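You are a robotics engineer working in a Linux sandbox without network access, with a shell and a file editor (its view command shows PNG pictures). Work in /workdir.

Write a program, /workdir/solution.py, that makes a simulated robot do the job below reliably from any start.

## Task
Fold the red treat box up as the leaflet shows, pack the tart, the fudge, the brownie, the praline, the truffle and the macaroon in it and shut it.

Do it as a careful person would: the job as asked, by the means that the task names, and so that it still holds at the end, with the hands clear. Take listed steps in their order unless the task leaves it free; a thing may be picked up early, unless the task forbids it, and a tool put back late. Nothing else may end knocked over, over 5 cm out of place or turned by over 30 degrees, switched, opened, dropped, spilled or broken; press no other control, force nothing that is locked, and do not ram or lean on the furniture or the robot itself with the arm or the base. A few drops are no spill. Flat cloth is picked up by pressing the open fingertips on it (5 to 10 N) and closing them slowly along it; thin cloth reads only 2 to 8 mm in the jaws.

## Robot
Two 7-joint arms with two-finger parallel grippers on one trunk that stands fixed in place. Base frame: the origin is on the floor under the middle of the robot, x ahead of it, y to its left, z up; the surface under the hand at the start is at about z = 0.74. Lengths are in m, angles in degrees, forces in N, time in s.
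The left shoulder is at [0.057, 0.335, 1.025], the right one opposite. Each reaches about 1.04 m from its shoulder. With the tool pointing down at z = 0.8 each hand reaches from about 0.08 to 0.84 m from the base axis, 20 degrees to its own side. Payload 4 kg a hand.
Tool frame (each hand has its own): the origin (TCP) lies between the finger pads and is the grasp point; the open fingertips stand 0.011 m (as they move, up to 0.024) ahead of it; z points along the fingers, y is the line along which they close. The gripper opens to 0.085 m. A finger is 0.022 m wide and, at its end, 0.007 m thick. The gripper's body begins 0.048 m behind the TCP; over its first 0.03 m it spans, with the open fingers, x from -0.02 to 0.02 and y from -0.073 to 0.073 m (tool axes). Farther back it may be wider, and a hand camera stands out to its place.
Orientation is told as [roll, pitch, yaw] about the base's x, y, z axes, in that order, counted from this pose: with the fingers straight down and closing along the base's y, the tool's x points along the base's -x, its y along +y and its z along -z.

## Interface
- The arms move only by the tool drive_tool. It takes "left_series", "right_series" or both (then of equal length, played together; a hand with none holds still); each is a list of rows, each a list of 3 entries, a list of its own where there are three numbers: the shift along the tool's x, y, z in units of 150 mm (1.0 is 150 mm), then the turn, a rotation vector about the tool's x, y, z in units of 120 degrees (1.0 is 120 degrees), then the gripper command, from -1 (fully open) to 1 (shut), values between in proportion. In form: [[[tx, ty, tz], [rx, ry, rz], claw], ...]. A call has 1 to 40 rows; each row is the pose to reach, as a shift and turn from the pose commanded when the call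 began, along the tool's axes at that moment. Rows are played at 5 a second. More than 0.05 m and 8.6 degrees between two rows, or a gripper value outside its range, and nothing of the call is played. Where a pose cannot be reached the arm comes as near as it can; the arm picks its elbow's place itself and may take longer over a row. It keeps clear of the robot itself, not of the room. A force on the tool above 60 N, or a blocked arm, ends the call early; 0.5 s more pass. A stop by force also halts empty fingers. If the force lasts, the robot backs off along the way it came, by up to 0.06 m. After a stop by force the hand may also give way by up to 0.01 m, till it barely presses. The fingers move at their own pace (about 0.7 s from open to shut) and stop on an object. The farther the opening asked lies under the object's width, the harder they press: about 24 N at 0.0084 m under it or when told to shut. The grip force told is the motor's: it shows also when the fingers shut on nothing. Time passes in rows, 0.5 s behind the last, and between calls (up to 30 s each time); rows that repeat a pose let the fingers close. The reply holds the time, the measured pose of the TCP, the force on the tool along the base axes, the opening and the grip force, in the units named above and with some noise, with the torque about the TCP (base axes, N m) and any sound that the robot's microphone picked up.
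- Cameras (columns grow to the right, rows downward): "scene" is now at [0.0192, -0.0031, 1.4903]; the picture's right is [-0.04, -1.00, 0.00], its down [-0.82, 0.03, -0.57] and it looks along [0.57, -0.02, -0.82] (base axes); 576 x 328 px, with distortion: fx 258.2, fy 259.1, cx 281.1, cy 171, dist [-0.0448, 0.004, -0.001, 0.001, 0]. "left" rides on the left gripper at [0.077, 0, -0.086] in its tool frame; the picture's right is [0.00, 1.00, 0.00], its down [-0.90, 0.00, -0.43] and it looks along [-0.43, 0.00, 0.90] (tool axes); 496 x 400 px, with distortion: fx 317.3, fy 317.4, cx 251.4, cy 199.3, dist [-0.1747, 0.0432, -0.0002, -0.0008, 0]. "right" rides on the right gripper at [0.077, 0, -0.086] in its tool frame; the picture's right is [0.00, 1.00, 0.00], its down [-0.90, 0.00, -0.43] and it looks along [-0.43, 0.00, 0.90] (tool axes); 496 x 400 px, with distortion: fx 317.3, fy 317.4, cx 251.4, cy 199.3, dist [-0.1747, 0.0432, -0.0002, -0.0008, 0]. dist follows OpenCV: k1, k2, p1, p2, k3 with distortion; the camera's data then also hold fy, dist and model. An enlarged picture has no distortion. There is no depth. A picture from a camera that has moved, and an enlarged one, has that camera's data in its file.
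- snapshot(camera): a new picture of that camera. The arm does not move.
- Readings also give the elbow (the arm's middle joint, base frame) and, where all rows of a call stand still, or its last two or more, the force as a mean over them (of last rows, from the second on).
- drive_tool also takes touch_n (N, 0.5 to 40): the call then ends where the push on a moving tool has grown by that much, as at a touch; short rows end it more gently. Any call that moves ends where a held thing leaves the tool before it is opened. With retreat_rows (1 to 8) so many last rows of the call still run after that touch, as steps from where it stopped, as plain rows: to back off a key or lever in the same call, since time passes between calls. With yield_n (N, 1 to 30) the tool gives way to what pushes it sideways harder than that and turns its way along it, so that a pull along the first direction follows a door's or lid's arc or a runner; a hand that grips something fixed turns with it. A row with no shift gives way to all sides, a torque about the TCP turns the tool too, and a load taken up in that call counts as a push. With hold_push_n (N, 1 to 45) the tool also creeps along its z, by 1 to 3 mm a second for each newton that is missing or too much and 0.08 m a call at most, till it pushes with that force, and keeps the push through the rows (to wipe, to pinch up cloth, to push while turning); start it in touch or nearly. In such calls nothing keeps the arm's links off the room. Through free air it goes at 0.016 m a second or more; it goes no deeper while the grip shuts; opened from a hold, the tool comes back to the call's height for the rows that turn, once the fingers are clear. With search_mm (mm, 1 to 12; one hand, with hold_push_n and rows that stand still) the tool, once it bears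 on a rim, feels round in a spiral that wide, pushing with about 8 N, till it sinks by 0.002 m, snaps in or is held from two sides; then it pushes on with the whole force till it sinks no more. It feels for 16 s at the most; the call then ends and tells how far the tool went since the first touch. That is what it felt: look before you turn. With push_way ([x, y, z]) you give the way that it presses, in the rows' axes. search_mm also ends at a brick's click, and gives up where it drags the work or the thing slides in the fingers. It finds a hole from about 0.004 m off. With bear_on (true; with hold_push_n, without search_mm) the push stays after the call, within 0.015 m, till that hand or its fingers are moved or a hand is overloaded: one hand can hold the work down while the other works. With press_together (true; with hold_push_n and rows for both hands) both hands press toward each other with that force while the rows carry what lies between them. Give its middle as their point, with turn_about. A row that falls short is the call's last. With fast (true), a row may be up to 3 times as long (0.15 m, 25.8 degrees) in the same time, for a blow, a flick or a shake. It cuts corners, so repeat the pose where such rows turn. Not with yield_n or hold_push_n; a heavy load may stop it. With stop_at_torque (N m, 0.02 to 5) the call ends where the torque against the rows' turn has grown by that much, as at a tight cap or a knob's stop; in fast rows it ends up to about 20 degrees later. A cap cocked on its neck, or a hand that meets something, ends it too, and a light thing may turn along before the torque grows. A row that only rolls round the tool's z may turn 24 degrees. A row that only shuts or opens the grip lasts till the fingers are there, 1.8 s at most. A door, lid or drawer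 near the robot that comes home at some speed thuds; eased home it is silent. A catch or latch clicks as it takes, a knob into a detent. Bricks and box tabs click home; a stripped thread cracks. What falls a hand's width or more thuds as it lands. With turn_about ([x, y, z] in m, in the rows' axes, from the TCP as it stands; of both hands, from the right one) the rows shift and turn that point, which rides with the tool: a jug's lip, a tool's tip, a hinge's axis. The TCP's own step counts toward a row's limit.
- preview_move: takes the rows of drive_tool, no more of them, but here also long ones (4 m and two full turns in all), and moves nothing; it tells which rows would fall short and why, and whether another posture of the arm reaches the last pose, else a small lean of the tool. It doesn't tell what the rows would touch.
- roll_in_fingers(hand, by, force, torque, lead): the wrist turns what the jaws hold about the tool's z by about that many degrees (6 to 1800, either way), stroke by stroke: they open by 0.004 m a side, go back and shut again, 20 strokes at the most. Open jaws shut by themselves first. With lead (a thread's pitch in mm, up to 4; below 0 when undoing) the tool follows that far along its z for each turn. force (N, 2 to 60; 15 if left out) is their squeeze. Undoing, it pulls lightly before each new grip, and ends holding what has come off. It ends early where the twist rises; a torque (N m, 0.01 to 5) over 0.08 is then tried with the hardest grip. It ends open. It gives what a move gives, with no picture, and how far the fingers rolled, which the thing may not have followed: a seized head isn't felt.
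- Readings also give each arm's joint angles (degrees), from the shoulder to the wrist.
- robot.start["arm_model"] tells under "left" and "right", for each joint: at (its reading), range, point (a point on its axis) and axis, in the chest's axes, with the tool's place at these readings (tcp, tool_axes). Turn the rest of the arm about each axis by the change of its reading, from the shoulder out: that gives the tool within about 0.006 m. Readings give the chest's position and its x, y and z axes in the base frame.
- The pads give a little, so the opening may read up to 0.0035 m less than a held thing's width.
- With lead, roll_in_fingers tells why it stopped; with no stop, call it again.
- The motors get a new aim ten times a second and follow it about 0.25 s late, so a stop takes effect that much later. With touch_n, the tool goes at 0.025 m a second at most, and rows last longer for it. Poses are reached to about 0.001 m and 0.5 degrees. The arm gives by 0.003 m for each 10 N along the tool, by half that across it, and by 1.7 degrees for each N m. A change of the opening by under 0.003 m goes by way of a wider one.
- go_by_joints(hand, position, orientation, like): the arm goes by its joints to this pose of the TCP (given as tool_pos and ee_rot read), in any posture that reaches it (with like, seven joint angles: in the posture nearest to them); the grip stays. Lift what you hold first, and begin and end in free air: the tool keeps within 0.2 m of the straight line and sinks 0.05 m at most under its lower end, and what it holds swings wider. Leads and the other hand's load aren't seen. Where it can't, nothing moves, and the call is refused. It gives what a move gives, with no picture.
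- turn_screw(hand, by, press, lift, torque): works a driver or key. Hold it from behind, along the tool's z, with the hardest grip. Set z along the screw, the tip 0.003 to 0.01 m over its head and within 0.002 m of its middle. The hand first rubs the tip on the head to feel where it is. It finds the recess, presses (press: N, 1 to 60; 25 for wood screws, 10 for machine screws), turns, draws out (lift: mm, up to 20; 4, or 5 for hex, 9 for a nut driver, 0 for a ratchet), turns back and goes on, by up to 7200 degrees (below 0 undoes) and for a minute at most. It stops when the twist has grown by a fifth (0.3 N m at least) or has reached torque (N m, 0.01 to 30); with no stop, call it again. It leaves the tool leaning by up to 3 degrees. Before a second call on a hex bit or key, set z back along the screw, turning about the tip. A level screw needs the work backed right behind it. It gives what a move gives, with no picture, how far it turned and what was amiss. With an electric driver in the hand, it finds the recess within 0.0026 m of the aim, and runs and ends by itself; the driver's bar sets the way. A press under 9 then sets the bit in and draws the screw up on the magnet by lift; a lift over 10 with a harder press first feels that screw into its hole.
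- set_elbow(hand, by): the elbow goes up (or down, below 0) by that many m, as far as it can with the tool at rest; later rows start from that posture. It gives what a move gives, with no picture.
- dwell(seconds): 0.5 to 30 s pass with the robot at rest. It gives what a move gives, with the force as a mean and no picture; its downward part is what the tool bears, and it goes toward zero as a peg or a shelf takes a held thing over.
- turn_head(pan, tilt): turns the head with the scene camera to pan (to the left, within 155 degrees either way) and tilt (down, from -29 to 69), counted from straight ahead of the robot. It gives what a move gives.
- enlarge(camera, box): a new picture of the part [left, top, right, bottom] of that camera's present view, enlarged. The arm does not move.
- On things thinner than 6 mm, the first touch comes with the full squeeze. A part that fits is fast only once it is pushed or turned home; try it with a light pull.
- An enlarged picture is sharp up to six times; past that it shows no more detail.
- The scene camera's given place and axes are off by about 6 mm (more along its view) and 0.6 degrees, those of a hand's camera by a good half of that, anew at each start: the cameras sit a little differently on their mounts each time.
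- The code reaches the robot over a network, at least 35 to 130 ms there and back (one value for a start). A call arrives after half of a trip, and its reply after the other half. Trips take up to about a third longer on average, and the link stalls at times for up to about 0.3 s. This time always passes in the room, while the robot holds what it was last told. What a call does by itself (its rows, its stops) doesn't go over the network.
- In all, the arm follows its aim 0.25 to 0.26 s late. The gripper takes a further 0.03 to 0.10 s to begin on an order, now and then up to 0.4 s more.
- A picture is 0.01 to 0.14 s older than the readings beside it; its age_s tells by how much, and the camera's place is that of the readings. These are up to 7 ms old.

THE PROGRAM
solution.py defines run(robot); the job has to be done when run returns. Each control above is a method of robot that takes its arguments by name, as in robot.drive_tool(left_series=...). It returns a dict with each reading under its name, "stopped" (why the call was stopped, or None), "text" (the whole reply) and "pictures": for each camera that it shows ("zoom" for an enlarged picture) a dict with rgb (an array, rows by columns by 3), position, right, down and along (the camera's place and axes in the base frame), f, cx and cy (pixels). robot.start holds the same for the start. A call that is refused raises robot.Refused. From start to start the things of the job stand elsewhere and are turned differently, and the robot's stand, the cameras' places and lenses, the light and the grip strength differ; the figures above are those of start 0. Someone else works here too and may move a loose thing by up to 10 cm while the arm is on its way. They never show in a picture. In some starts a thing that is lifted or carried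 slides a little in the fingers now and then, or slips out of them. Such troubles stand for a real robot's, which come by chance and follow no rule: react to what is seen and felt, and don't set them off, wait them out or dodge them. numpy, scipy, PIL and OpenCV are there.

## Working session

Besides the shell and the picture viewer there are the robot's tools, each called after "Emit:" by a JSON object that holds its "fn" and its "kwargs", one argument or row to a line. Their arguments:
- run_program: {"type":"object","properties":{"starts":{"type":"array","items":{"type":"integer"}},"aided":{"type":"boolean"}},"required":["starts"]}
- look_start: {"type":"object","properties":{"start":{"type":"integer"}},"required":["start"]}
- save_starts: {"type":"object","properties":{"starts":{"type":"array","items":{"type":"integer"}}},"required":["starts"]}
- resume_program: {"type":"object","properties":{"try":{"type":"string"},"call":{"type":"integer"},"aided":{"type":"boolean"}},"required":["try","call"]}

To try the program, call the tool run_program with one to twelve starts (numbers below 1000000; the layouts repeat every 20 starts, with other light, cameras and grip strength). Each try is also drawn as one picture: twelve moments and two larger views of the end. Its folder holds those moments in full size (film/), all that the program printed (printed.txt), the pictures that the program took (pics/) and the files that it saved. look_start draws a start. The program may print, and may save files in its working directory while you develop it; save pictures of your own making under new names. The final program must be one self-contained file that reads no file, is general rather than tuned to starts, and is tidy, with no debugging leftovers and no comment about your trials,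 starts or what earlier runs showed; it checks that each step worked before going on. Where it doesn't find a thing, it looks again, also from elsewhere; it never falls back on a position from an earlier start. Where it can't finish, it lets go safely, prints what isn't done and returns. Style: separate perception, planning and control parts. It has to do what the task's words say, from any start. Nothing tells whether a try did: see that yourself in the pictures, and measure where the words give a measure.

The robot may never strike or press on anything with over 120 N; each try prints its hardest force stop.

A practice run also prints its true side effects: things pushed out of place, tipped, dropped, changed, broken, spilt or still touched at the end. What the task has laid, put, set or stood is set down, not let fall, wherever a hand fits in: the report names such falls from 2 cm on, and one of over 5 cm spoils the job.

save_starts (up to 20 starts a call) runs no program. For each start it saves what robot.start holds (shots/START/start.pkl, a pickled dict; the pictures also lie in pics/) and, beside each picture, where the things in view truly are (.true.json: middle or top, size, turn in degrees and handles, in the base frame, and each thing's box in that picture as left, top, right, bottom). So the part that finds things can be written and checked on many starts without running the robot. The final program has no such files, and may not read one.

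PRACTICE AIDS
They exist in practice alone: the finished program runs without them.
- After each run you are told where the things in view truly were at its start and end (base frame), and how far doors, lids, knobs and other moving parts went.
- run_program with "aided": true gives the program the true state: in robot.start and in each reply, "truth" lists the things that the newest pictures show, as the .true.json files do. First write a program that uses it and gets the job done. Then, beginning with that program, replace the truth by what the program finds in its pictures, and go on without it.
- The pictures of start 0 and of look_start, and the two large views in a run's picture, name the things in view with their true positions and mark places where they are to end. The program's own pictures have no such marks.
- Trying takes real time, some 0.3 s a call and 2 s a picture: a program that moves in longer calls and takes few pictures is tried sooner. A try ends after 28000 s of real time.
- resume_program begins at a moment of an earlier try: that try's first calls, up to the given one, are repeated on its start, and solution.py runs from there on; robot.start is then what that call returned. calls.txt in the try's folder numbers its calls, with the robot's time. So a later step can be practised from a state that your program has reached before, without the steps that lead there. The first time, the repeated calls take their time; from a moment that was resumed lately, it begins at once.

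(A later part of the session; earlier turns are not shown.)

```bash
cd /workdir; cat src/d_planning.py src/e_control.py
```

```text
# ======================================================================================
# Planning (box axes, unless a Frame or Pose is returned)
# ======================================================================================

LID = LID_FOLD - FLAP_FOLD
BEST_PLACE = vec(0.47, -0.17)
WRISTS_APART = 0.2


def lean_in_reach(hand, frame, points, lean=(0, 0), ease=(1.0, 1.0), others=()):
    """The lean nearest to the wished one at which a hand reaches these points and keeps off the other hand's poses.

    ease weighs a change along x and y.
    """
    extra = np.stack(np.meshgrid(*[np.arange(-30.0, 31.0)] * 2), axis=-1).reshape(-1, 2)
    tilts = np.radians(extra + lean)
    size = np.linalg.norm(tilts, axis=1, keepdims=True)
    ups = frame.way(np.hstack([tilts * np.sinc(size / np.pi), np.cos(size)]))
    wrists = frame.point(np.atleast_2d(points))[:, None] + ups * (WRIST_TO_TCP + tip_reach(0))
    spans = np.linalg.norm(wrists - SHOULDER[hand], axis=-1)
    misses = np.abs(spans - np.clip(spans, *WRIST_RANGE)).max(axis=0)
    for other in others:
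        misses += np.maximum(WRISTS_APART - np.linalg.norm(wrists - other.wrist, axis=-1), 0).max(axis=0) / 5
    return extra[np.argmin(misses * 5000 + np.linalg.norm(extra / ease, axis=1))] + lean


def bearable(hand, pose):
    """How hard an arm can bear down at a pose; stretched out, it gives too much."""
    return float(np.interp(norm((pose.tip - SHOULDER[hand])[:2]), [0.6, 0.79, 0.87, 0.93], [32, 27, 20, 17]))


def tip_droop(lean):
    """How much lower than its middle a leaning fingertip's corner is."""
    return HALF_FINGER * sind(abs(lean[0])) + 0.0075 * sind(abs(lean[1]))


def choose_work_place(table, frame):
    """Where the blank lies on the table, in reach of both hands and with room for them; None if it lies well."""
    needs = [(*point[:2], 0.012) for panel in PANELS.values() for point in panel.rim[::12]]
    needs += [(-0.163, 0.03, 0.010), (0.0, 0.232, 0.024), (0.18, 0.15, 0.005)]
    needs = np.array(needs + [(0.215, y, 0.008) for y in np.linspace(-0.28, 0.06, 6)])

    def costs(places, yaw):
        spots = places[:, None] + needs[:, :2] @ turn(UP, yaw)[:2, :2].T
        crowding = np.maximum(needs[:, 2] - table.room(spots), 0).max(axis=1)
        return (crowding / 0.003) ** 2 + np.sum(((places - BEST_PLACE) / 0.05) ** 2, axis=1) + (wrap(yaw) / 3) ** 2

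    places = np.stack(np.meshgrid(np.arange(0.36, 0.63, 0.005), np.arange(-0.42, -0.04, 0.01)), axis=-1).reshape(-1, 2)
    options = {yaw: costs(places, yaw) for yaw in (-6, -3, 0, 3, 6)}
    yaw = min(options, key=lambda yaw: options[yaw].min())
    if costs(frame.origin[None, :2], frame.yaw)[0] < options[yaw].min() + 2.0:
        return None
    return Frame([*places[options[yaw].argmin()], frame.origin[2]], yaw)


def drag_path(frame, goal):
    """Places that take the blank back from the treats and to the goal, and a little past it for the fingers' slip."""
    drawn_back = Frame(frame.point([0, min(0.0, frame.local(goal.origin)[1]) / 2, 0]), frame.yaw)
    past = Frame(goal.origin, frame.yaw + 1.2 * wrap(goal.yaw - frame.yaw))
    return [frame, drawn_back] + [drawn_back.towards(past, share) for share in np.linspace(0, 1, 7)[1:]]


def slide_forward(table, frame):
    """The shift that brings the lid within the left hand's reach and leaves room to take the treats."""
    wished = max(0.0, np.interp(frame.origin[0], [0.39, 0.50], [-0.20, -0.06]) - frame.origin[1])
    shifts = np.stack(np.meshgrid(np.arange(-0.02, 0.031, 0.005), np.arange(0, wished + 0.001, 0.005), [0.0]), axis=-1).reshape(-1, 3)
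    costs = ((wished - shifts[:, 1]) / 0.025) ** 2 + (shifts[:, 0] / 0.012) ** 2
    tray = [(x, y, 0) for x in np.linspace(-HALF_WIDTH, HALF_WIDTH, 9) for y in np.linspace(-0.03, HALF_DEPTH, 6)]
    for spots, room in ((tray, 0.048), ([(-0.15, -0.24, 0), (0.205, -0.24, 0)], 0.008)):
        costs += (np.maximum(room - table.room(frame.point(shifts[:, None] + spots)), 0).max(axis=1) / 0.005) ** 2
    return frame.way(shifts[costs.argmin()])


class Flap:
    """A panel whose parent lies flat, and the fingertip's places when folding it up."""

    def __init__(self, name, along):
        panel = PANELS[name]
        self.out, self.length = panel.out, panel.length
        self.fold = self.out * (panel.corners[0] @ self.out) + np.abs(np.cross(self.out, UP)) * along
        self.yaw = 180 if abs(self.out[0]) > 0.5 else 90

    def beside(self, gap, height):
        return self.fold + self.out * (self.length + HALF_FINGER + gap) + UP * height

    def behind(self, angle):
        """Against the panel's outer face, near its free edge, when it stands at that angle."""
        if angle < 90:
            out, up = self.length * cosd(angle), max(0.001, self.length * sind(angle) - 0.013)
        else:
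            out, up = (self.length - 0.013) * vec(cosd(angle), sind(angle))
        return (self.fold + self.out * (out + HALF_FINGER + CARD / 2 * sind(angle))
                + UP * (up + CARD / 2 * (1 - min(0, cosd(angle)))))

    def lean(self, frame, points, wish=(0, 0)):
        return lean_in_reach("right", frame, points, wish, ease=1 - 0.8 * np.abs(self.out[:2]))

    def creasing(self, frame, angle):
        """The right hand's way under the raised panel and over with it."""
        points = [self.beside(0.008, 0.014), self.beside(0.004, 0.003)] + [self.behind(a) for a in np.linspace(15, angle, 10)]
        way, lean = [], vec(0, 0)
        for point in points:
            lean = self.lean(frame, [point], 0.7 * lean) if way[1:] else self.lean(frame, points[:2])
            way.append(frame.pose(point + UP * tip_droop(lean) / 2, self.yaw, lean))
        return way


def behind_ear(frame, hand, sx, sy, angle, lean):
    """The fingertip low on the outer face of an ear that is turned in by that angle."""
    normal = vec(sx * cosd(angle), sy * sind(angle), 0)
    spot = vec(sx * (HALF_WIDTH + 0.001 - 0.042 * sind(angle)), sy * (EAR_FOLD + 0.042 * cosd(angle)),
               0.008 + 0.006 * sind(max(angle, 0)))
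    spot += normal * (CARD / 2 + HALF_FINGER * abs(cosd(angle)) + 0.0075 * abs(sind(angle)))
    return frame.pose(spot, lean=lean_in_reach(hand, frame, spot, lean + 10 * normal[:2], 1 - 0.7 * np.abs(normal[:2])))


def lean_along_front(frame):
    """How far the left hand has to lean along the front wall to reach its foot."""
    return lean_in_reach("left", frame, [0, 0.085, 0.01], ease=(1.0, 0.01))[0]


def astride_front(frame, inner, outer, height, lean=0):
    """The jaws astride the front wall, their tips at these distances from the box's middle, the inner one so high."""
    along, opening = lean_along_front(frame), max(0.0, outer - inner) / cosd(lean)
    height += HALF_FINGER * sind(abs(along)) / 2 - opening / 2 * sind(lean)
    return frame.pose([0, (inner + outer) / 2, height], lean=(along, lean), opening=opening)


def holding_flap(frame, rise, opening, depth=0.025):
    """The jaws astride the lid's flap, the back wall and the lid being raised as one by that angle."""
    end = vec(0, -HALF_DEPTH, CARD / 2) + (WALL + LID) * vec(0, -cosd(rise), sind(rise))
    spot = end + (PANELS["flap"].length - depth) * vec(0, -cosd(rise + 82), sind(rise + 82))
    return frame.pose(spot, lean=(0, rise * 0.85 - 8), opening=opening)


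LID_LEAN, WALL_LEAN = 35, 45


def behind_lid(frame, height):
    """The leaning finger clear of the open lid's end."""
    return frame.pose([0, -0.39, height], 90, (0, -LID_LEAN))


def under_lid_end(frame, rise):
    """The leaning finger under the lid's end, the back wall and the lid being raised as one."""
    end = vec(0, -HALF_DEPTH, CARD / 2) + (WALL + LID) * vec(0, -cosd(rise), sind(rise))
    spot = end + 0.025 * vec(0, sind(LID_LEAN), -cosd(LID_LEAN)) - 0.0125 * vec(0, cosd(LID_LEAN), sind(LID_LEAN))
    return frame.pose(spot, 90, (0, -LID_LEAN))


def on_lid(frame, swing, radius, lean=LID_LEAN):
    """The fingertip on the lid's outer face, so far from its fold; swing is 90 upright and 180 shut."""
    rise = min(swing, 90)
    fold = vec(0, -HALF_DEPTH - WALL * cosd(rise), CARD / 2 + WALL * sind(rise))
    gap = CARD / 2 + HALF_FINGER * abs(sind(swing + lean))
    spot = fold + radius * vec(0, -cosd(swing), sind(swing)) - gap * vec(0, sind(swing), cosd(swing))
    return frame.pose(spot, 90, (0, -lean))


def down_behind_lid(frame):
    """The finger's way up with the lid's end, and down behind the lid to the foot of the back wall."""
    way = [under_lid_end(frame, rise) for rise in (22, 30, 38, 48, 58)]
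    way += [on_lid(frame, *stage) for stage in ((65, 0.158), (72, 0.12, WALL_LEAN), (72, 0.05, WALL_LEAN))]
    return way + [frame.pose([0, -0.154, 0.045], 90, (0, -WALL_LEAN))]


def against_back_wall(frame):
    """The finger's way that turns the back wall upright."""
    return [frame.pose([0, y, z], 90, (0, -WALL_LEAN)) for y, z in ((-0.154, 0.02), (-0.135, 0.025), (-0.118, 0.033), (-0.104, 0.037))]


FINGER = [(0.0, 0.0075, 0.011), (0.007, 0.013, 0.0135), (0.022, 0.014, 0.0135), (0.036, 0.022, 0.0195),
          (0.044, 0.027, 0.0195), (0.051, 0.0315, 0.0195), (0.07, 0.0315, 0.0195)]  # up from its tip, thickness, half width
HAND_CAMERA = [(0.108, 0.097, -0.025), (0.108, 0.097, 0.025)]  # its lowest corners: up from the fingertips, x, y
PITCHES = (0, 5, -5, 10, -10, 15, 20, 25, 30)
TAKING_PLAY, LEAVING_PLAY = 0.014, 0.006  # by which the jaws stand wider than a treat
WALL_IN_JAWS = -0.03  # counts as the clearance of a grasp that would take the box along
CARRY_LOW, CARRY_HIGH = 0.04, 0.076
OVER_WALLS, OVER_LID = 0.09, 0.22
BESIDE_LID = 0.17


def passing_height(frame, start, end):
    """How high the fingertips have to pass from one point to another while the lid stands open."""
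    x, y, _ = frame.local(np.linspace(start, end, 20)).T
    return OVER_LID if np.any((np.abs(x) < BESIDE_LID + 0.03) & (y < -0.1)) else OVER_WALLS


def clearance(points, frame, others):
    """How far points are from the walls of the open box, from its lid and from other pieces."""
    x, y, z = np.moveaxis(frame.local(points), -1, 0)
    walls = np.abs(np.maximum(np.abs(x) - HALF_WIDTH, np.abs(y + 0.002) - 0.092)) - CARD
    lid = np.max([np.abs(x) - HALF_WIDTH, y + 0.115, -0.33 - y, z + 0.75 * y + 0.012], axis=0)
    return np.min([np.maximum(walls, z - WALL - CARD), lid] + [piece.distance(points) for piece in others], axis=0)


def straddles_wall(frame, place, opening):
    """Whether jaws that stand so wide about a place would have a wall of the box between them."""
    ends = frame.local(place.point([[0, -opening / 2, 0], [0, opening / 2, 0]]))
    return np.prod(np.abs(ends[:, :2]).max(axis=1) - HALF_WIDTH) < 0


def gripping(place, pitch, opening):
    """The jaws round a treat, closing along y of its place, the wrist leaning back by the pitch."""
    return place.pose([0, 0, 0.003 + tip_droop((pitch, 0))], lean=(-pitch, 0), opening=opening)


def hand_fit(hand, origins, yaw, pitch, opening):
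    """For a hand gripping at each of these places: points on its outside, and a cost for being out of reach."""
    pose = gripping(Frame(np.zeros(3), yaw), pitch, opening)
    outside = [pose.behind(up, x * half, side * (opening / 2 + thick))
               for up, thick, half in FINGER for x in (-1, 0, 1) for side in (-1, 1)]
    outside += [pose.behind(*corner) for corner in HAND_CAMERA]
    spans = np.linalg.norm(origins[:, None] + pose.wrist + np.outer([0, CARRY_HIGH], UP) - SHOULDER[hand], axis=-1)
    misses = np.abs(spans - np.clip(spans, *WRIST_RANGE)).max(axis=1)
    return origins[:, None] + outside, (misses / 0.004) ** 2


class Transfer:
    """How a hand takes a piece and where it puts it. It keeps its pitch, so that the treat stays level."""

    def __init__(self, hand, pitch, name, piece, frame, table, others):
        self.hand, self.pitch, self.name, self.treat = hand, pitch, name, piece.treat
        taking, self.grasp, self.span, self.gap = min(self._grasps(piece, frame, table, others), key=lambda grasp: grasp[0])
        putting, self.slot = self.find_slot(frame, others)
        self.cost = taking + putting + abs(pitch) / 8

    def _grasps(self, piece, frame, table, others):
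        """The ways to take the piece: cost, place, the piece's width between the jaws, and the hand's clearance."""
        treat = piece.treat
        yaws = np.arange(-120, 111, 10) if treat.is_round else wrap(piece.yaw + np.arange(0, 360, 90))
        for yaw in yaws[(yaws >= -120) & (yaws <= 110)]:
            span = treat.size[int(treat.is_round or abs(wrap(yaw - piece.yaw, 180)) < 45)]
            for aside in (0.0, -0.004, 0.004):
                grasp = Frame(Frame(piece.origin, yaw).point([aside, 0, 0]), yaw)
                outside, cost = hand_fit(self.hand, grasp.origin[None], yaw, self.pitch, span + TAKING_PLAY)
                gap = WALL_IN_JAWS if straddles_wall(frame, grasp, span + TAKING_PLAY) else clearance(outside, frame, others).min()
                crowding = max(0.0, 0.012 - gap, 0.015 - table.off_leaflet(outside).min())
                camera_out = max(0.0, -table.support(grasp.point([[0.1, 0, 0]]))[0])
                cost += (crowding / 0.003) ** 2 + (yaw / 70) ** 2 + min(camera_out / 0.02, 2) + abs(aside) / 0.0005
                yield cost[0] + 12 * (span > treat.width + 0.004), grasp, span, gap

    def find_slot(self, frame, others):
        """The cost and the place of the best room in the box, as near to the treat's own slot as can be."""
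        treat = TREATS[self.name]
        shifts = np.stack(np.meshgrid(*[np.arange(-0.12, 0.121, 0.004)] * 2, [0.0]), axis=-1).reshape(-1, 3)
        shifts = shifts[np.abs(treat.slot + shifts)[:, :2].max(axis=1) < 0.081 - treat.size[0] / 2]
        body = np.vstack([treat.outline, (treat.outline + np.roll(treat.outline, 1, axis=0)) / 2, np.zeros(3)])
        origins, options = frame.point(treat.slot + shifts), []
        for turned in (0, -90, 90):
            yaw = frame.yaw + turned
            outside, cost = hand_fit(self.hand, origins, yaw, self.pitch, self.span + LEAVING_PLAY)
            gap = clearance(np.hstack([outside, origins[:, None] + Frame(UP * 0.001, yaw).point(body)]), frame, others).min(axis=1)
            cost += (np.maximum(0.002 - gap, 0) / 0.001) ** 2 + np.linalg.norm(shifts, axis=1) / 0.004 + abs(turned) / 20
            options.append((cost.min(), Piece(self.treat, origins[cost.argmin()], yaw)))
        return min(options, key=lambda option: option[0])

    def carrying(self, frame, start, opening):
        """The way from a place to over the slot: round the lid, low over the table, higher over the walls."""
        x, y, _ = frame.local(start.origin)
        round_lid = [frame.point([np.copysign(max(abs(x), BESIDE_LID), x), at, 0]) for at in (y, -0.03) if y < -0.1]
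        corners = [start.origin, *round_lid, self.slot.origin]
        spots = np.vstack([np.linspace(a, b, 2 + int(norm(b - a) / 0.025)) for a, b in zip(corners, corners[1:])])
        heights = np.interp(np.abs(frame.local(spots)[:, :2]).max(axis=1) - HALF_DEPTH, [0.075, 0.11], [CARRY_HIGH, CARRY_LOW])
        spots[:, 2] = frame.origin[2] + heights - 0.003
        return [gripping(Frame(spot, yaw), self.pitch, opening)
                for spot, yaw in zip(spots, np.linspace(start.yaw, self.slot.yaw, len(spots)))]


def lies_clear(piece, frame):
    """Whether a piece lies in the box and out of the way of the lid's wings and flap."""
    x, y, _ = frame.local(piece.corners).T
    return np.abs(x).max() < 0.085 and y.min() > -0.095 and y.max() < 0.082



# ======================================================================================
# Control
# ======================================================================================

EASY_POSTURE = [0, 25, 0, 90, 0, 65, 0]


class Hands:
    """Drives the arms along lists of poses and keeps their latest readings."""

    def __init__(self, robot):
        self.robot, self.reply = robot, robot.start
        self.aim, self.clicks = {}, 0
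        for hand in SHOULDER:
            width = self.width(hand)
            self.aim[hand] = self.measured(hand, 0.0 if width < 0.012 else min(width, MAX_OPENING))

    def width(self, hand):
        return self.reply[hand + "_gripper_width"]

    def force(self, hand):
        return np.array(self.reply[hand + "_force"])

    def holds(self, hand, force=0.6):
        return self.reply[hand + "_grip_force"] > force and self.width(hand) > 0.0015

    def measured(self, hand, opening):
        axes = Rotation.from_euler("xyz", self.reply[hand + "_ee_rot"], degrees=True).as_matrix() @ TOOL_DOWN
        return Pose(np.array(self.reply[hand + "_tool_pos"]) + axes[:, 2] * tip_reach(opening), axes, opening)

    def balls(self):
        """Balls (middle and radius) that together cover both arms."""
        balls = []
        for hand, pose in self.aim.items():
            half, elbow = self.width(hand) / 2, np.array(self.reply[hand + "_elbow"])
            finger = [(0.008, half + 0.006, 0.015), (0.024, half + 0.007, 0.016), (0.04, half + 0.01, 0.019),
                      (0.06, half + 0.017, 0.023), (0.085, half / 2 + 0.032, 0.031)]
            balls += [(*pose.behind(up, y=side * out), radius) for up, out, radius in finger for side in (-1, 1)]
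            balls.append((*pose.behind(0.128, x=0.072), 0.036))
            for a, b in ((pose.behind(0.135), pose.wrist), (pose.wrist, elbow), (elbow, SHOULDER[hand])):
                balls += [(*middle, 0.064) for middle in np.linspace(a, b, 7)]
        return balls

    def _steps(self, hand, way, step):
        a, steps = self.aim[hand], []
        for b in way:
            spin = Rotation.from_matrix(a.axes.T @ b.axes).as_rotvec()
            length = max(norm(b.tip - a.tip), norm(b.tcp - a.tcp))
            only_rolls = length < 1e-5 and norm(spin[:2]) < 1e-5
            count = max(1, int(np.ceil(max(length / step, np.degrees(norm(spin)) / (22 if only_rolls else 8.3)))))
            for t in np.arange(1, count + 1) / count:
                steps.append(Pose(a.tip + (b.tip - a.tip) * t, a.axes @ Rotation.from_rotvec(spin * t).as_matrix(),
                                  a.opening + (b.opening - a.opening) * t))
            a = b
        return steps

    def _rows(self, hand, poses):
        a = self.aim[hand]
        return [[(a.axes.T @ (p.tcp - a.tcp) / 0.15).tolist(),
                 (np.degrees(Rotation.from_matrix(a.axes.T @ p.axes).as_rotvec()) / 120).tolist(),
                 float(np.clip(1 - 2 * p.opening / MAX_OPENING, -1, 1))] for p in poses]

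    def move(self, step=0.045, push=None, slack=0.015, **options):
        """Take the hands named left= and right= through their poses; tell whether the move was cut short.

        Poses count from where a hand is measured to be, so a load that it bears is carried along.
        push is a force to keep up on the way, slack how far a hand may end from its last pose.
        """
        ways = {hand: self._steps(hand, options.pop(hand), step) for hand in SHOULDER if hand in options}
        count = max(map(len, ways.values()))
        ways = {hand: way + way[-1:] * (count - len(way)) for hand, way in ways.items()}
        if push is not None:
            options.update(hold_push_n=round(norm(push), 2), push_way=(unit(push) @ self.aim[next(iter(ways))].axes).tolist())
        for first in range(0, count, 40):
            part = {hand: way[first:first + 40] for hand, way in ways.items()}
            rows = {hand + "_series": self._rows(hand, way) for hand, way in part.items()}
            try:
                self.reply = self.robot.drive_tool(**rows, **options)
            except self.robot.Refused as refusal:
                raise Failure("a move was refused: %s" % refusal)
            stopped = self.reply["stopped"]
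            self._update({hand: way[-1] for hand, way in part.items()}, stopped)
            if stopped and "touch_n" not in options and "held thing left" not in stopped:
                raise (Blocked if "blocked" in stopped else Failure)(stopped)
            if stopped:
                return True
            for hand, way in part.items():
                if push is None and norm(self.aim[hand].tip - way[-1].tip) > slack:
                    raise Failure("the %s hand did not get where it was sent" % hand)
        return False

    def _update(self, sent, stopped):
        self.clicks += sum(line.count("click") for line in self.reply["text"].splitlines() if line.startswith("heard"))
        for hand in SHOULDER:
            last = sent.get(hand, self.aim[hand])
            now = self.measured(hand, last.opening)
            astray = norm(now.axes - last.axes) > 0.04 and norm(self.force(hand)) < 2.5
            self.aim[hand] = now if astray or (stopped and hand in sent) else Pose(now.tip, last.axes, last.opening)

    def call(self, control, **arguments):
        """Use one of the robot's controls that leave the tools where they are."""
        with suppress(self.robot.Refused):
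            self.reply = getattr(self.robot, control)(**arguments)
            self._update({}, None)

    def swing(self, hand, pose):
        """Go to a pose in free air, into the posture with the elbow up."""
        orientation = Rotation.from_matrix(pose.axes @ TOOL_DOWN).as_euler("xyz", degrees=True)
        try:
            self.reply = self.robot.go_by_joints(hand=hand, position=pose.tcp.tolist(),
                                                 orientation=orientation.tolist(), like=EASY_POSTURE)
            self._update({hand: pose.opened(self.aim[hand].opening)}, self.reply["stopped"])
        except self.robot.Refused:
            halfway = turn(UP, -90 if hand == "left" else 90) @ pose.axes
            self.move(**{hand: [Pose(pose.tip, halfway), pose]})
            self.call("set_elbow", hand=hand, by=0.2)

    def elbow_juts(self, hand, pose):
        """Whether an elbow that is swung outward as now would stand out at the robot's side with the hand at a pose."""
        shoulder = SHOULDER[hand]
        outward = unit(np.cross(UP, self.aim[hand].wrist - shoulder)) * np.sign(shoulder[1])
        swung = (self.reply[hand + "_elbow"] - shoulder) @ outward
        return swung > 0.05 and pose.wrist[1] / shoulder[1] > 0.3

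    def settle(self, hand, pose, tolerance=0.001, tries=2, limit=25.0):
        """Bring a hand that gives way to a light load exactly to a pose."""
        for _ in range(tries):
            if norm(self.aim[hand].tip - pose.tip) > tolerance and norm(self.force(hand)) < limit:
                self.move(**{hand: [pose] * 2}, slack=0.03)

    def touch(self, hand, shift, force=2.0):
        """Move until the tool meets something; tell whether it did."""
        return self.move(**{hand: [self.aim[hand].moved(shift)]}, touch_n=force)

    def press(self, forces, tolerance=2.5, tries=4):
        """Bear on the work with these forces (by hand), making use of the arms' give."""
        for _ in range(tries):
            ways = {}
            for hand, force in forces.items():
                miss = force + self.force(hand)
                if norm(miss) > tolerance:
                    shift = (miss - self.inward(hand) * miss[2] * SPRAWL) * GIVE
                    ways[hand] = [self.aim[hand].moved(shift * share) for share in (0.35, 0.7, 1.0, 1.0)]
            if not ways:
                return
            self.move(**ways, slack=0.05)

    def ease_off(self, *hands):
        self.press({hand: np.zeros(3) for hand in hands}, tolerance=4.0)

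    def inward(self, hand):
        """The level way from a hand to its shoulder."""
        return unit((SHOULDER[hand] - self.aim[hand].tip) * vec(1, 1, 0))
```

```bash
cd /workdir; sed -n 1,340p src/f_job.py
```

```text
# ======================================================================================
# The job
# ======================================================================================

REST = {"left": (0.40, 0.29, 0.27), "right": (0.36, -0.55, 0.27)}
DRAG_FORCE = 18.0
SHUT_WITHIN = 150e-6  # m2 of card that may show outside the outline of a shut box
FRONT = ("front wall", "wall top", "inner wall")


class Job:
    def __init__(self, robot):
        self.hands = Hands(robot)
        self.eyes = Eyes(robot, self.hands)
        self.box = Box(Frame([0.5, -0.15, ROUGH_TABLE_HEIGHT], 0))
        self.table = None
        self.treats = dict.fromkeys(TREATS)  # each as it was last seen
        self.let_in = {}  # each as it left the hand within the box
        self.fallen = set()  # those that may lie any way up

    @property
    def frame(self):
        return self.box.frame

    # ---------------------------------------------------------------- means

    def survey(self, search=None, *hands):
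        """Look at the box; what is packed in it goes along if it has moved."""
        packed, before = self.packed(), self.frame
        self.box = self.eyes.survey(self.box, search or {}, hands)
        self.treats.update({name: piece.carried(before, self.frame) for name, piece in packed.items()})

    def packed(self):
        return {name: piece for name, piece in self.treats.items() if piece and self.box.encloses(piece.origin)}

    def move(self, hand, *poses, **options):
        return self.hands.move(**{hand: list(poses)}, **options)

    def raised(self, pose, height=OVER_WALLS):
        return pose.at_height(max(pose.tip[2], self.frame.origin[2] + height))

    def way_to(self, hand, pose, height=OVER_WALLS):
        """Up, across and down to a pose."""
        return [self.raised(self.hands.aim[hand], height), self.raised(pose, height), pose]

    def travel(self, hand, pose, **options):
        """Go to a pose over all that is in the way, the elbow kept off the room's walls."""
        way = self.way_to(hand, pose, passing_height(self.frame, self.hands.aim[hand].tip, pose.tip))
        if self.hands.elbow_juts(hand, pose):
            self.move(hand, way[0], **options)
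            self.hands.call("set_elbow", hand=hand, by=0.2)
        self.move(hand, *way, **options)

    def rest_pose(self, hand):
        return Frame([0, 0, self.frame.origin[2]], 0).pose(REST[hand])

    def hold(self, hand, spot, lean, others=()):
        """Set a fingertip on a flat part of the box, to press it to the table."""
        for _ in range(7):
            tip = self.frame.local(self.hands.aim[hand].tip)
            tilt = lean_in_reach(hand, self.frame, [*spot, 0], lean, others=others)
            down = self.frame.pose([*spot, CARD + tip_droop(tilt) - 0.001], lean=tilt)
            if norm(tip[:2] - spot) > 0.015 or tip[2] > OVER_WALLS + 0.01:
                self.move(hand, *self.way_to(hand, self.raised(down)))
                self.survey(None, hand)
            elif tip[2] > 0.025:
                self.move(hand, self.raised(down), down.moved(UP * 0.01), down)
                self.survey()
            else:
                return
        raise Failure("the box does not keep still")

    def bear(self, hand, sideways=(0, 0), most=32.0):
        """Bear down with the holding hand, leaning against a push that is to come."""
        force = min(most, bearable(hand, self.hands.aim[hand]))
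        try:
            self.hands.press({hand: self.frame.way([*sideways, -force])})
            self.move(hand, self.hands.aim[hand], push=-UP * force, bear_on=True)
        except Blocked:
            if force < 15:
                raise
            self.bear(hand, sideways, force - 3)

    def let_go(self, hand):
        self.hands.ease_off(hand)
        self.move(hand, self.hands.aim[hand].moved(UP * 0.015), self.raised(self.hands.aim[hand]), slack=0.04)

    def withdraw(self):
        """Let go of the work and bring both hands to rest."""
        hands = self.hands
        for hand in REST:
            with suppress(Failure):
                hands.ease_off(hand)
                if hands.holds(hand):
                    self.move(hand, *[hands.aim[hand].opened(min(hands.width(hand) + 0.02, MAX_OPENING))] * 3, slack=0.04)
            with suppress(Failure):
                pose, rest = hands.aim[hand], self.rest_pose(hand)
                back = pose.moved(-0.04 * pose.axes[:, 2])
                self.move(hand, back, self.raised(back), slack=0.1)
                if hands.elbow_juts(hand, rest):
                    hands.call("set_elbow", hand=hand, by=0.2)
                self.move(hand, self.raised(hands.aim[hand], REST[hand][2]), rest, slack=0.1)

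    def attempt(self, step, folds):
        """Do a step. Where it fails: let go, see how the box and these folds stand, and try again."""
        search = {name: span for name in PANELS for ending, span in folds.items() if name.endswith(ending)}
        failures = []
        while len(failures) < 3:
            try:
                if failures and self.table:
                    self.look_from("left", self.frame.point([0.08, 0.1 + 0.06 * len(failures), 0]), 0.28)
                    self.survey(search, "left")
                return step(self)
            except Failure as failure:
                failures.append(failure)
                self.withdraw()
        raise failures[0]

    # ---------------------------------------------------------------- getting ready

    def find_blank(self):
        hands, eyes = self.hands, self.eyes
        for hand in ("right", "left"):
            hands.swing(hand, self.rest_pose(hand))
        for pan, tilt in ((-4, 57), (-18, 52), (10, 52)):
            hands.call("turn_head", pan=pan, tilt=tilt)
            with suppress(Failure):
                self.box = find_box(eyes.snap("scene"), self.box, 0.35, 180)
                self.box = eyes.calibrate([eyes.zoom_on(self.box)], self.box)
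                self.box = eyes.calibrate(self.look_over_blank(), self.box)
                self.table = Table(eyes.wide, self.box)
                return
            self.withdraw()
        raise Failure("the flat box is not to be seen")

    def look_over_blank(self):
        """Views of the blank from the head and from both hands; the table's height is felt as well."""
        hands, views = self.hands, [self.eyes.zoom_on(self.box)]
        for height, turned in ((0.22, 90), (0.13, 0)):
            poses = {}
            for hand, side, y in (("left", 1, 0.12), ("right", -1, -0.19)):
                lean = lean_in_reach(hand, self.frame, [0, y, height])
                poses[hand] = self.frame.pose([0, y, height], 180 - side * turned - self.frame.yaw, lean)
            hands.move(**{hand: [pose] for hand, pose in poses.items()})
            views += [self.eyes.snap(hand) for hand in poses]
        self.move("right", hands.aim["right"].at_height(self.frame.origin[2] + 0.02))
        if not hands.touch("right", -UP * 0.04):
            raise Failure("the table is not where it seems to be")
        pose = hands.aim["right"]
        height = pose.tip[2] - np.abs(pose.axes[2, :2]) @ (HALF_FINGER, 0.0075) - CARD + 0.0005
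        self.box = Box(Frame([*self.frame.origin[:2], height], self.frame.yaw))
        return views

    def slide_blank(self):
        """Draw the blank with two fingertips to where there is room to fold it."""
        for _ in range(5):
            goal = choose_work_place(self.table, self.frame)
            if goal is None:
                return
            self.drag(goal)
            self.box = self.eyes.locate(self.box, list(PANELS), 0.2)
        if norm(self.frame.origin - goal.origin) > 0.025:
            raise Failure("the blank does not slide")

    def drag(self, goal):
        hands, frame, path = self.hands, self.frame, drag_path(self.frame, goal)
        backs = np.array([[0, y, 0] for y in (-0.28, -0.25, -0.22, -0.19, -0.12)])
        back = backs[np.argmax(np.append(self.table.support(frame.point(backs))[:-1] > 0.04, True))]
        ways = {}
        for hand, spot, side in (("left", vec(0, 0.18, 0), 1), ("right", back, -1)):
            spots = np.array([step.point(spot) for step in path])
            nearest = np.linalg.norm((spots - SHOULDER[hand])[:, :2], axis=1).min()  # close in, the wrist must stay bent
            lean = lean_in_reach(hand, goal, goal.local(spots), (np.interp(nearest, [0.3, 0.42], [4, -8]), 10 * side))
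            spot = spot + UP * (CARD + tip_droop(lean) - 0.001)
            way = [Pose(step.point(spot), goal.tool(180, lean)) for step in path]
            ways[hand] = way + [way[-1].moved(unit(way[-1].tip - way[0].tip + UP * 1e-4) * DRAG_FORCE * GIVE / 2)]
        hands.move(**{hand: self.way_to(hand, way[0], 0.05) for hand, way in ways.items()})
        hands.press({hand: -UP * DRAG_FORCE for hand in ways}, tolerance=4.0)
        hands.move(**{hand: [pose.at_height(hands.aim[hand].tip[2]) for pose in way[1:]] for hand, way in ways.items()},
                   step=0.02, slack=0.04)
        hands.ease_off(*ways)
        hands.move(**{hand: [hands.aim[hand].moved(UP * 0.015), self.raised(hands.aim[hand], 0.12)] for hand in ways},
                   slack=0.04)

    # ---------------------------------------------------------------- folding

    def pry(self, hand, spot, out, yaw, lean, radius, top, push):
        """Raise a flat panel a little by the friction of a fingertip that presses against its edge."""
        hands, inward = self.hands, -self.frame.way(out)
        self.move(hand, *self.way_to(hand, self.frame.pose(spot + UP * (0.005 + tip_droop(lean)), yaw, lean)))
        hands.touch(hand, -UP * 0.008)
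        self.move(hand, *[hands.aim[hand].moved(-UP * min(0.0005 * row, 0.0015)) for row in range(1, 7)], push=inward * push)
        start = hands.aim[hand].moved(UP * max(0.0, hands.force(hand)[2]) * GIVE / 2)
        arc = [start.moved(radius * (inward * (1 - cosd(a)) + UP * sind(a))) for a in np.linspace(0, top, 7)]
        self.move(hand, *arc, push=(inward * cosd(top / 3) - UP * sind(top / 3)) * push)
        start = hands.aim[hand]
        off = -inward * ((spot - self.frame.local(start.tip)) @ out + 0.002)
        self.move(hand, *[start.moved(off * share - UP * 0.006 * share) for share in (0.35, 0.7, 1.0, 1.0)], slack=0.03)

    def crease(self, flap, angle):
        """Fold a panel far over and keep it there, so that it springs back to upright."""
        way, start = flap.creasing(self.frame, angle), self.hands.aim["right"]
        self.move("right", *([way[0].at_height(start.tip[2])] if norm(start.tip - way[0].tip) > 0.02 else []), *way, slack=0.02)
        self.hands.settle("right", way[-1], tries=4)
        self.hands.call("dwell", seconds=5)
        off = [Pose(self.frame.point(flap.fold + flap.out * out + UP * up), way[6].axes) for out, up in ((0.035, 0.05), (0.05, OVER_WALLS))]
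        self.move("right", *way[:-5:-1], *off)

    def fold_up(self, name, pry_along, crease_along, angle, enough):
        """With the left hand holding its parent down, stand a panel up with the right one."""
        flap = Flap(name, pry_along)
        ears = {ear: (-40, 15) for ear, panel in PANELS.items() if panel.parent == name}
        push = 14.0
        for _ in range(7):
            if self.box.angles[name] >= enough:
                return
            if self.box.angles[name] < 8:
                self.bear("left", flap.out[:2] * push / 2)
                self.pry("right", flap.beside(0.006, 0), flap.out, flap.yaw,
                         flap.lean(self.frame, [flap.beside(0.01, 0), flap.behind(45)]), flap.length, 42, push)
                self.survey({name: (0, 45)}, "right")
                push = min(push + 2, 18)
            else:
                self.crease(Flap(name, crease_along), angle)
                self.survey({name: (0, 110), **ears}, "right")
                angle = min(angle + 3, 160)
        if self.box.angles[name] < enough - 4:
            raise Failure("the %s does not stay up" % name)

    def fold_sides(self):
        self.hold("left", (0, 0.058), (-10, 22), Flap("near side", 0.03).creasing(self.frame, 30)
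                  + Flap("near side", -0.04).creasing(self.frame, 150))
        for side in SIDES.values():
            self.fold_up(side + " side", 0.03, -0.04, 154, 84)

    def fold_ear(self, hand, sx, sy, lean=(0, 0)):
        def at(*angles):
            return [behind_ear(self.frame, hand, sx, sy, angle, lean) for angle in angles]

        name = "%s %s ear" % (SIDES[sx], ENDS[sy])
        for last in (162, 166, 170):
            if self.box.angles[name] < 72:
                first = min(-30.0, self.box.angles[name] - 20) if self.box.angles[name] < 40 else self.box.angles[name] - 35
                self.move(hand, *self.way_to(hand, *at(first)), *at(*np.linspace(first, last, 11)[1:]), *at(last))
                self.move(hand, *at(140, 110, 80, 50), self.raised(*at(50)))
                self.survey({SIDES[sx] + " side": (70, 100), name: (-40, 130)}, hand)
        if self.box.angles[name] < 72:
            raise Failure("the %s does not stay in" % name)

    def straighten_side(self, sx):
        """Nudge a side that leans out, since it would lift its ear into the way of the inner wall."""
        name = SIDES[sx] + " side"
        for x in (0.1015, 0.099):
            if self.box.angles[name] >= 88:
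                return
            lean = lean_in_reach("left", self.frame, [sx * 0.125, 0.07, 0.035], (0, 12), (0.4, 1.0))
            x -= sx * 0.021 * np.tan(np.radians(lean[0])) * (sx * lean[0] < 0)
            off, on = (self.frame.pose([sx * out, 0.07, 0.035], lean=lean) for out in (x + 0.023, x))
            self.move("left", *self.way_to("left", off), on, on)
            self.move("left", off, self.raised(off))
            self.survey({name: (70, 100)}, "left")

    def fold_ears(self):
        self.hold("left", (0, 0.058), (-10, 22))
        self.bear("left", most=20.0)
        for sx in (1, -1):
            self.fold_ear("right", sx, -1)
        self.let_go("left")
        self.move("left", self.frame.pose([0, 0.16, 0.1], lean=(0, 10)))
        self.hold("right", (0, -0.056), (0, -20))
        self.bear("right", most=20.0)
        for sx, lean in ((1, (-8, 8)), (-1, (0, 0))):
            self.fold_ear("left", sx, 1, lean)
            self.straighten_side(sx)

    def catch_front(self):
        """Pry the end of the inner wall off the table."""
        end = PANELS["inner wall"].corners[2, 1]
        for push in (14.0, 15.0, 16.5, 18.0):
            self.bear("right", (0, push / 2))
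            self.pry("left", vec(0, end + HALF_FINGER + 0.006, 0), vec(0, 1, 0), 270, (0, 0), 0.06, 48, push)
            self.box = self.box.folded(dict.fromkeys(FRONT, 0.0))
            self.survey({"front wall": (0, 15), "wall top": (0, 15), "inner wall": (-10, 30)}, "left")
            if self.box.point("inner wall", [0, end, 0])[2] - self.frame.origin[2] > 0.009:
                return
        raise Failure("the front wall does not come off the table")

    def raise_front(self):
        """Stand the front wall up from under the inner wall's end, and open the jaws over the top."""
        def at(angle, roll=90, lag=0.018):
            spot = [0, HALF_DEPTH + 0.108 * cosd(angle) + 0.0105 + (90 - roll) * 0.00006, max(0.003, 0.112 * sind(angle) - lag)]
            return self.frame.pose(spot, 180 + roll, lean_in_reach("left", self.frame, spot, ease=(1.0, 0.7)))

        self.move("left", self.frame.pose([0, 0.231, 0.02], 270), self.frame.pose([0, 0.2245, 0.003], 270),
                  *[at(angle) for angle in (11, 15, 20, 26, 32, 40, 48, 56)],
                  at(64, 65, 0.022), at(72, 40, 0.027), at(79, 15, 0.032), at(84, 0, 0.036))
        self.fork((0.105, 0.112, 0.090, 12), (0.087, 0.108, 0.092, 20), (0.073, 0.105, 0.083, 20), (0.065, 0.104, 0.072, 22))

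    def raise_front_again(self):
        """Stand up a front wall that has sprung back half way, the open jaws reaching over its top."""
        stages = [(0.053 + 0.05 * cosd(angle), 0.102 + 0.05 * cosd(angle), 0.034 + 0.047 * sind(angle), 35)
                  for angle in np.linspace(self.box.angles["front wall"] - 25, 90, 6)]
        self.move("left", *self.way_to("left", astride_front(self.frame, *stages[0])))
        self.fork(*stages)

    def fork(self, *stages):
        """Take the jaws through places astride the front wall; the card's slipping on them is no reason to stop."""
        way = [astride_front(self.frame, *stage) for stage in stages]
        with suppress(Blocked):
            if not self.move("left", *way, slack=0.025):
                return
        self.move("left", way[-1], way[-1], slack=0.025)

    def roll_inner_wall(self):
        """Turn the inner wall over the ears with the jaws as a fork, and pinch it to them."""
        self.box = self.box.folded({"wall top": 40.0, "inner wall": 70.0})  # as far as they spring back if let go
        for stage in ((0.0685, 0.102, 0.0625, 22), (0.073, 0.101, 0.056, 22), (0.076, 0.1005, 0.050, 22),
                      (0.078, 0.0995, 0.044, 20), (0.077, 0.0995, 0.036, 14)):
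            self.fork(stage, stage)
        self.fork((0.0715, 0.0985, 0.028, 8), (0.0665, 0.0985, 0.020, 3), (0.0645, 0.0985, 0.016))
        self.fork((0.0685, 0.098, 0.011), (0.0725, 0.098, 0.011))
        self.fork((0.0785, 0.0975, 0.011), *[(0.0895, 0.0895, 0.012)] * 4)
        for _ in range(4):
            if self.hands.width("left") > 0.012:
                self.move("left", *[self.hands.aim["left"].moved(self.frame.way([0, 0.004, 0.002]))] * 3, slack=0.025)
        if self.hands.width("left") > 0.016:
            raise Failure("the inner wall does not go down behind the ears")

    def press_tabs_home(self):
        """Lean the pinching hand along the wall and press on the wall's top with the palm, the pinch barely holding."""
        hands, frame = self.hands, self.frame
        loose = min(hands.width("left"), 0.0095) - 0.001
        leaning, on_wall = (frame.pose([0, 0.0915, height], lean=(lean, 0), opening=loose)
                            for height, lean in ((0.016, min(lean_along_front(frame), -15)), (0.022, -40)))
        self.move("left", *[hands.aim["left"].opened(loose)] * 3, leaning, on_wall, on_wall, slack=0.03)
        for force, evened in ((30, 1), (38, 1), (45, 0.5), (45, 0), (45, 1), (45, 0.5)):
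            if hands.clicks < 2:
                way = unit(hands.inward("left") * vec(0.5, 1, 0) * SPRAWL * evened - UP)
                with suppress(Blocked):
                    self.move("left", *[hands.aim["left"]] * 7, push=way * force)
```

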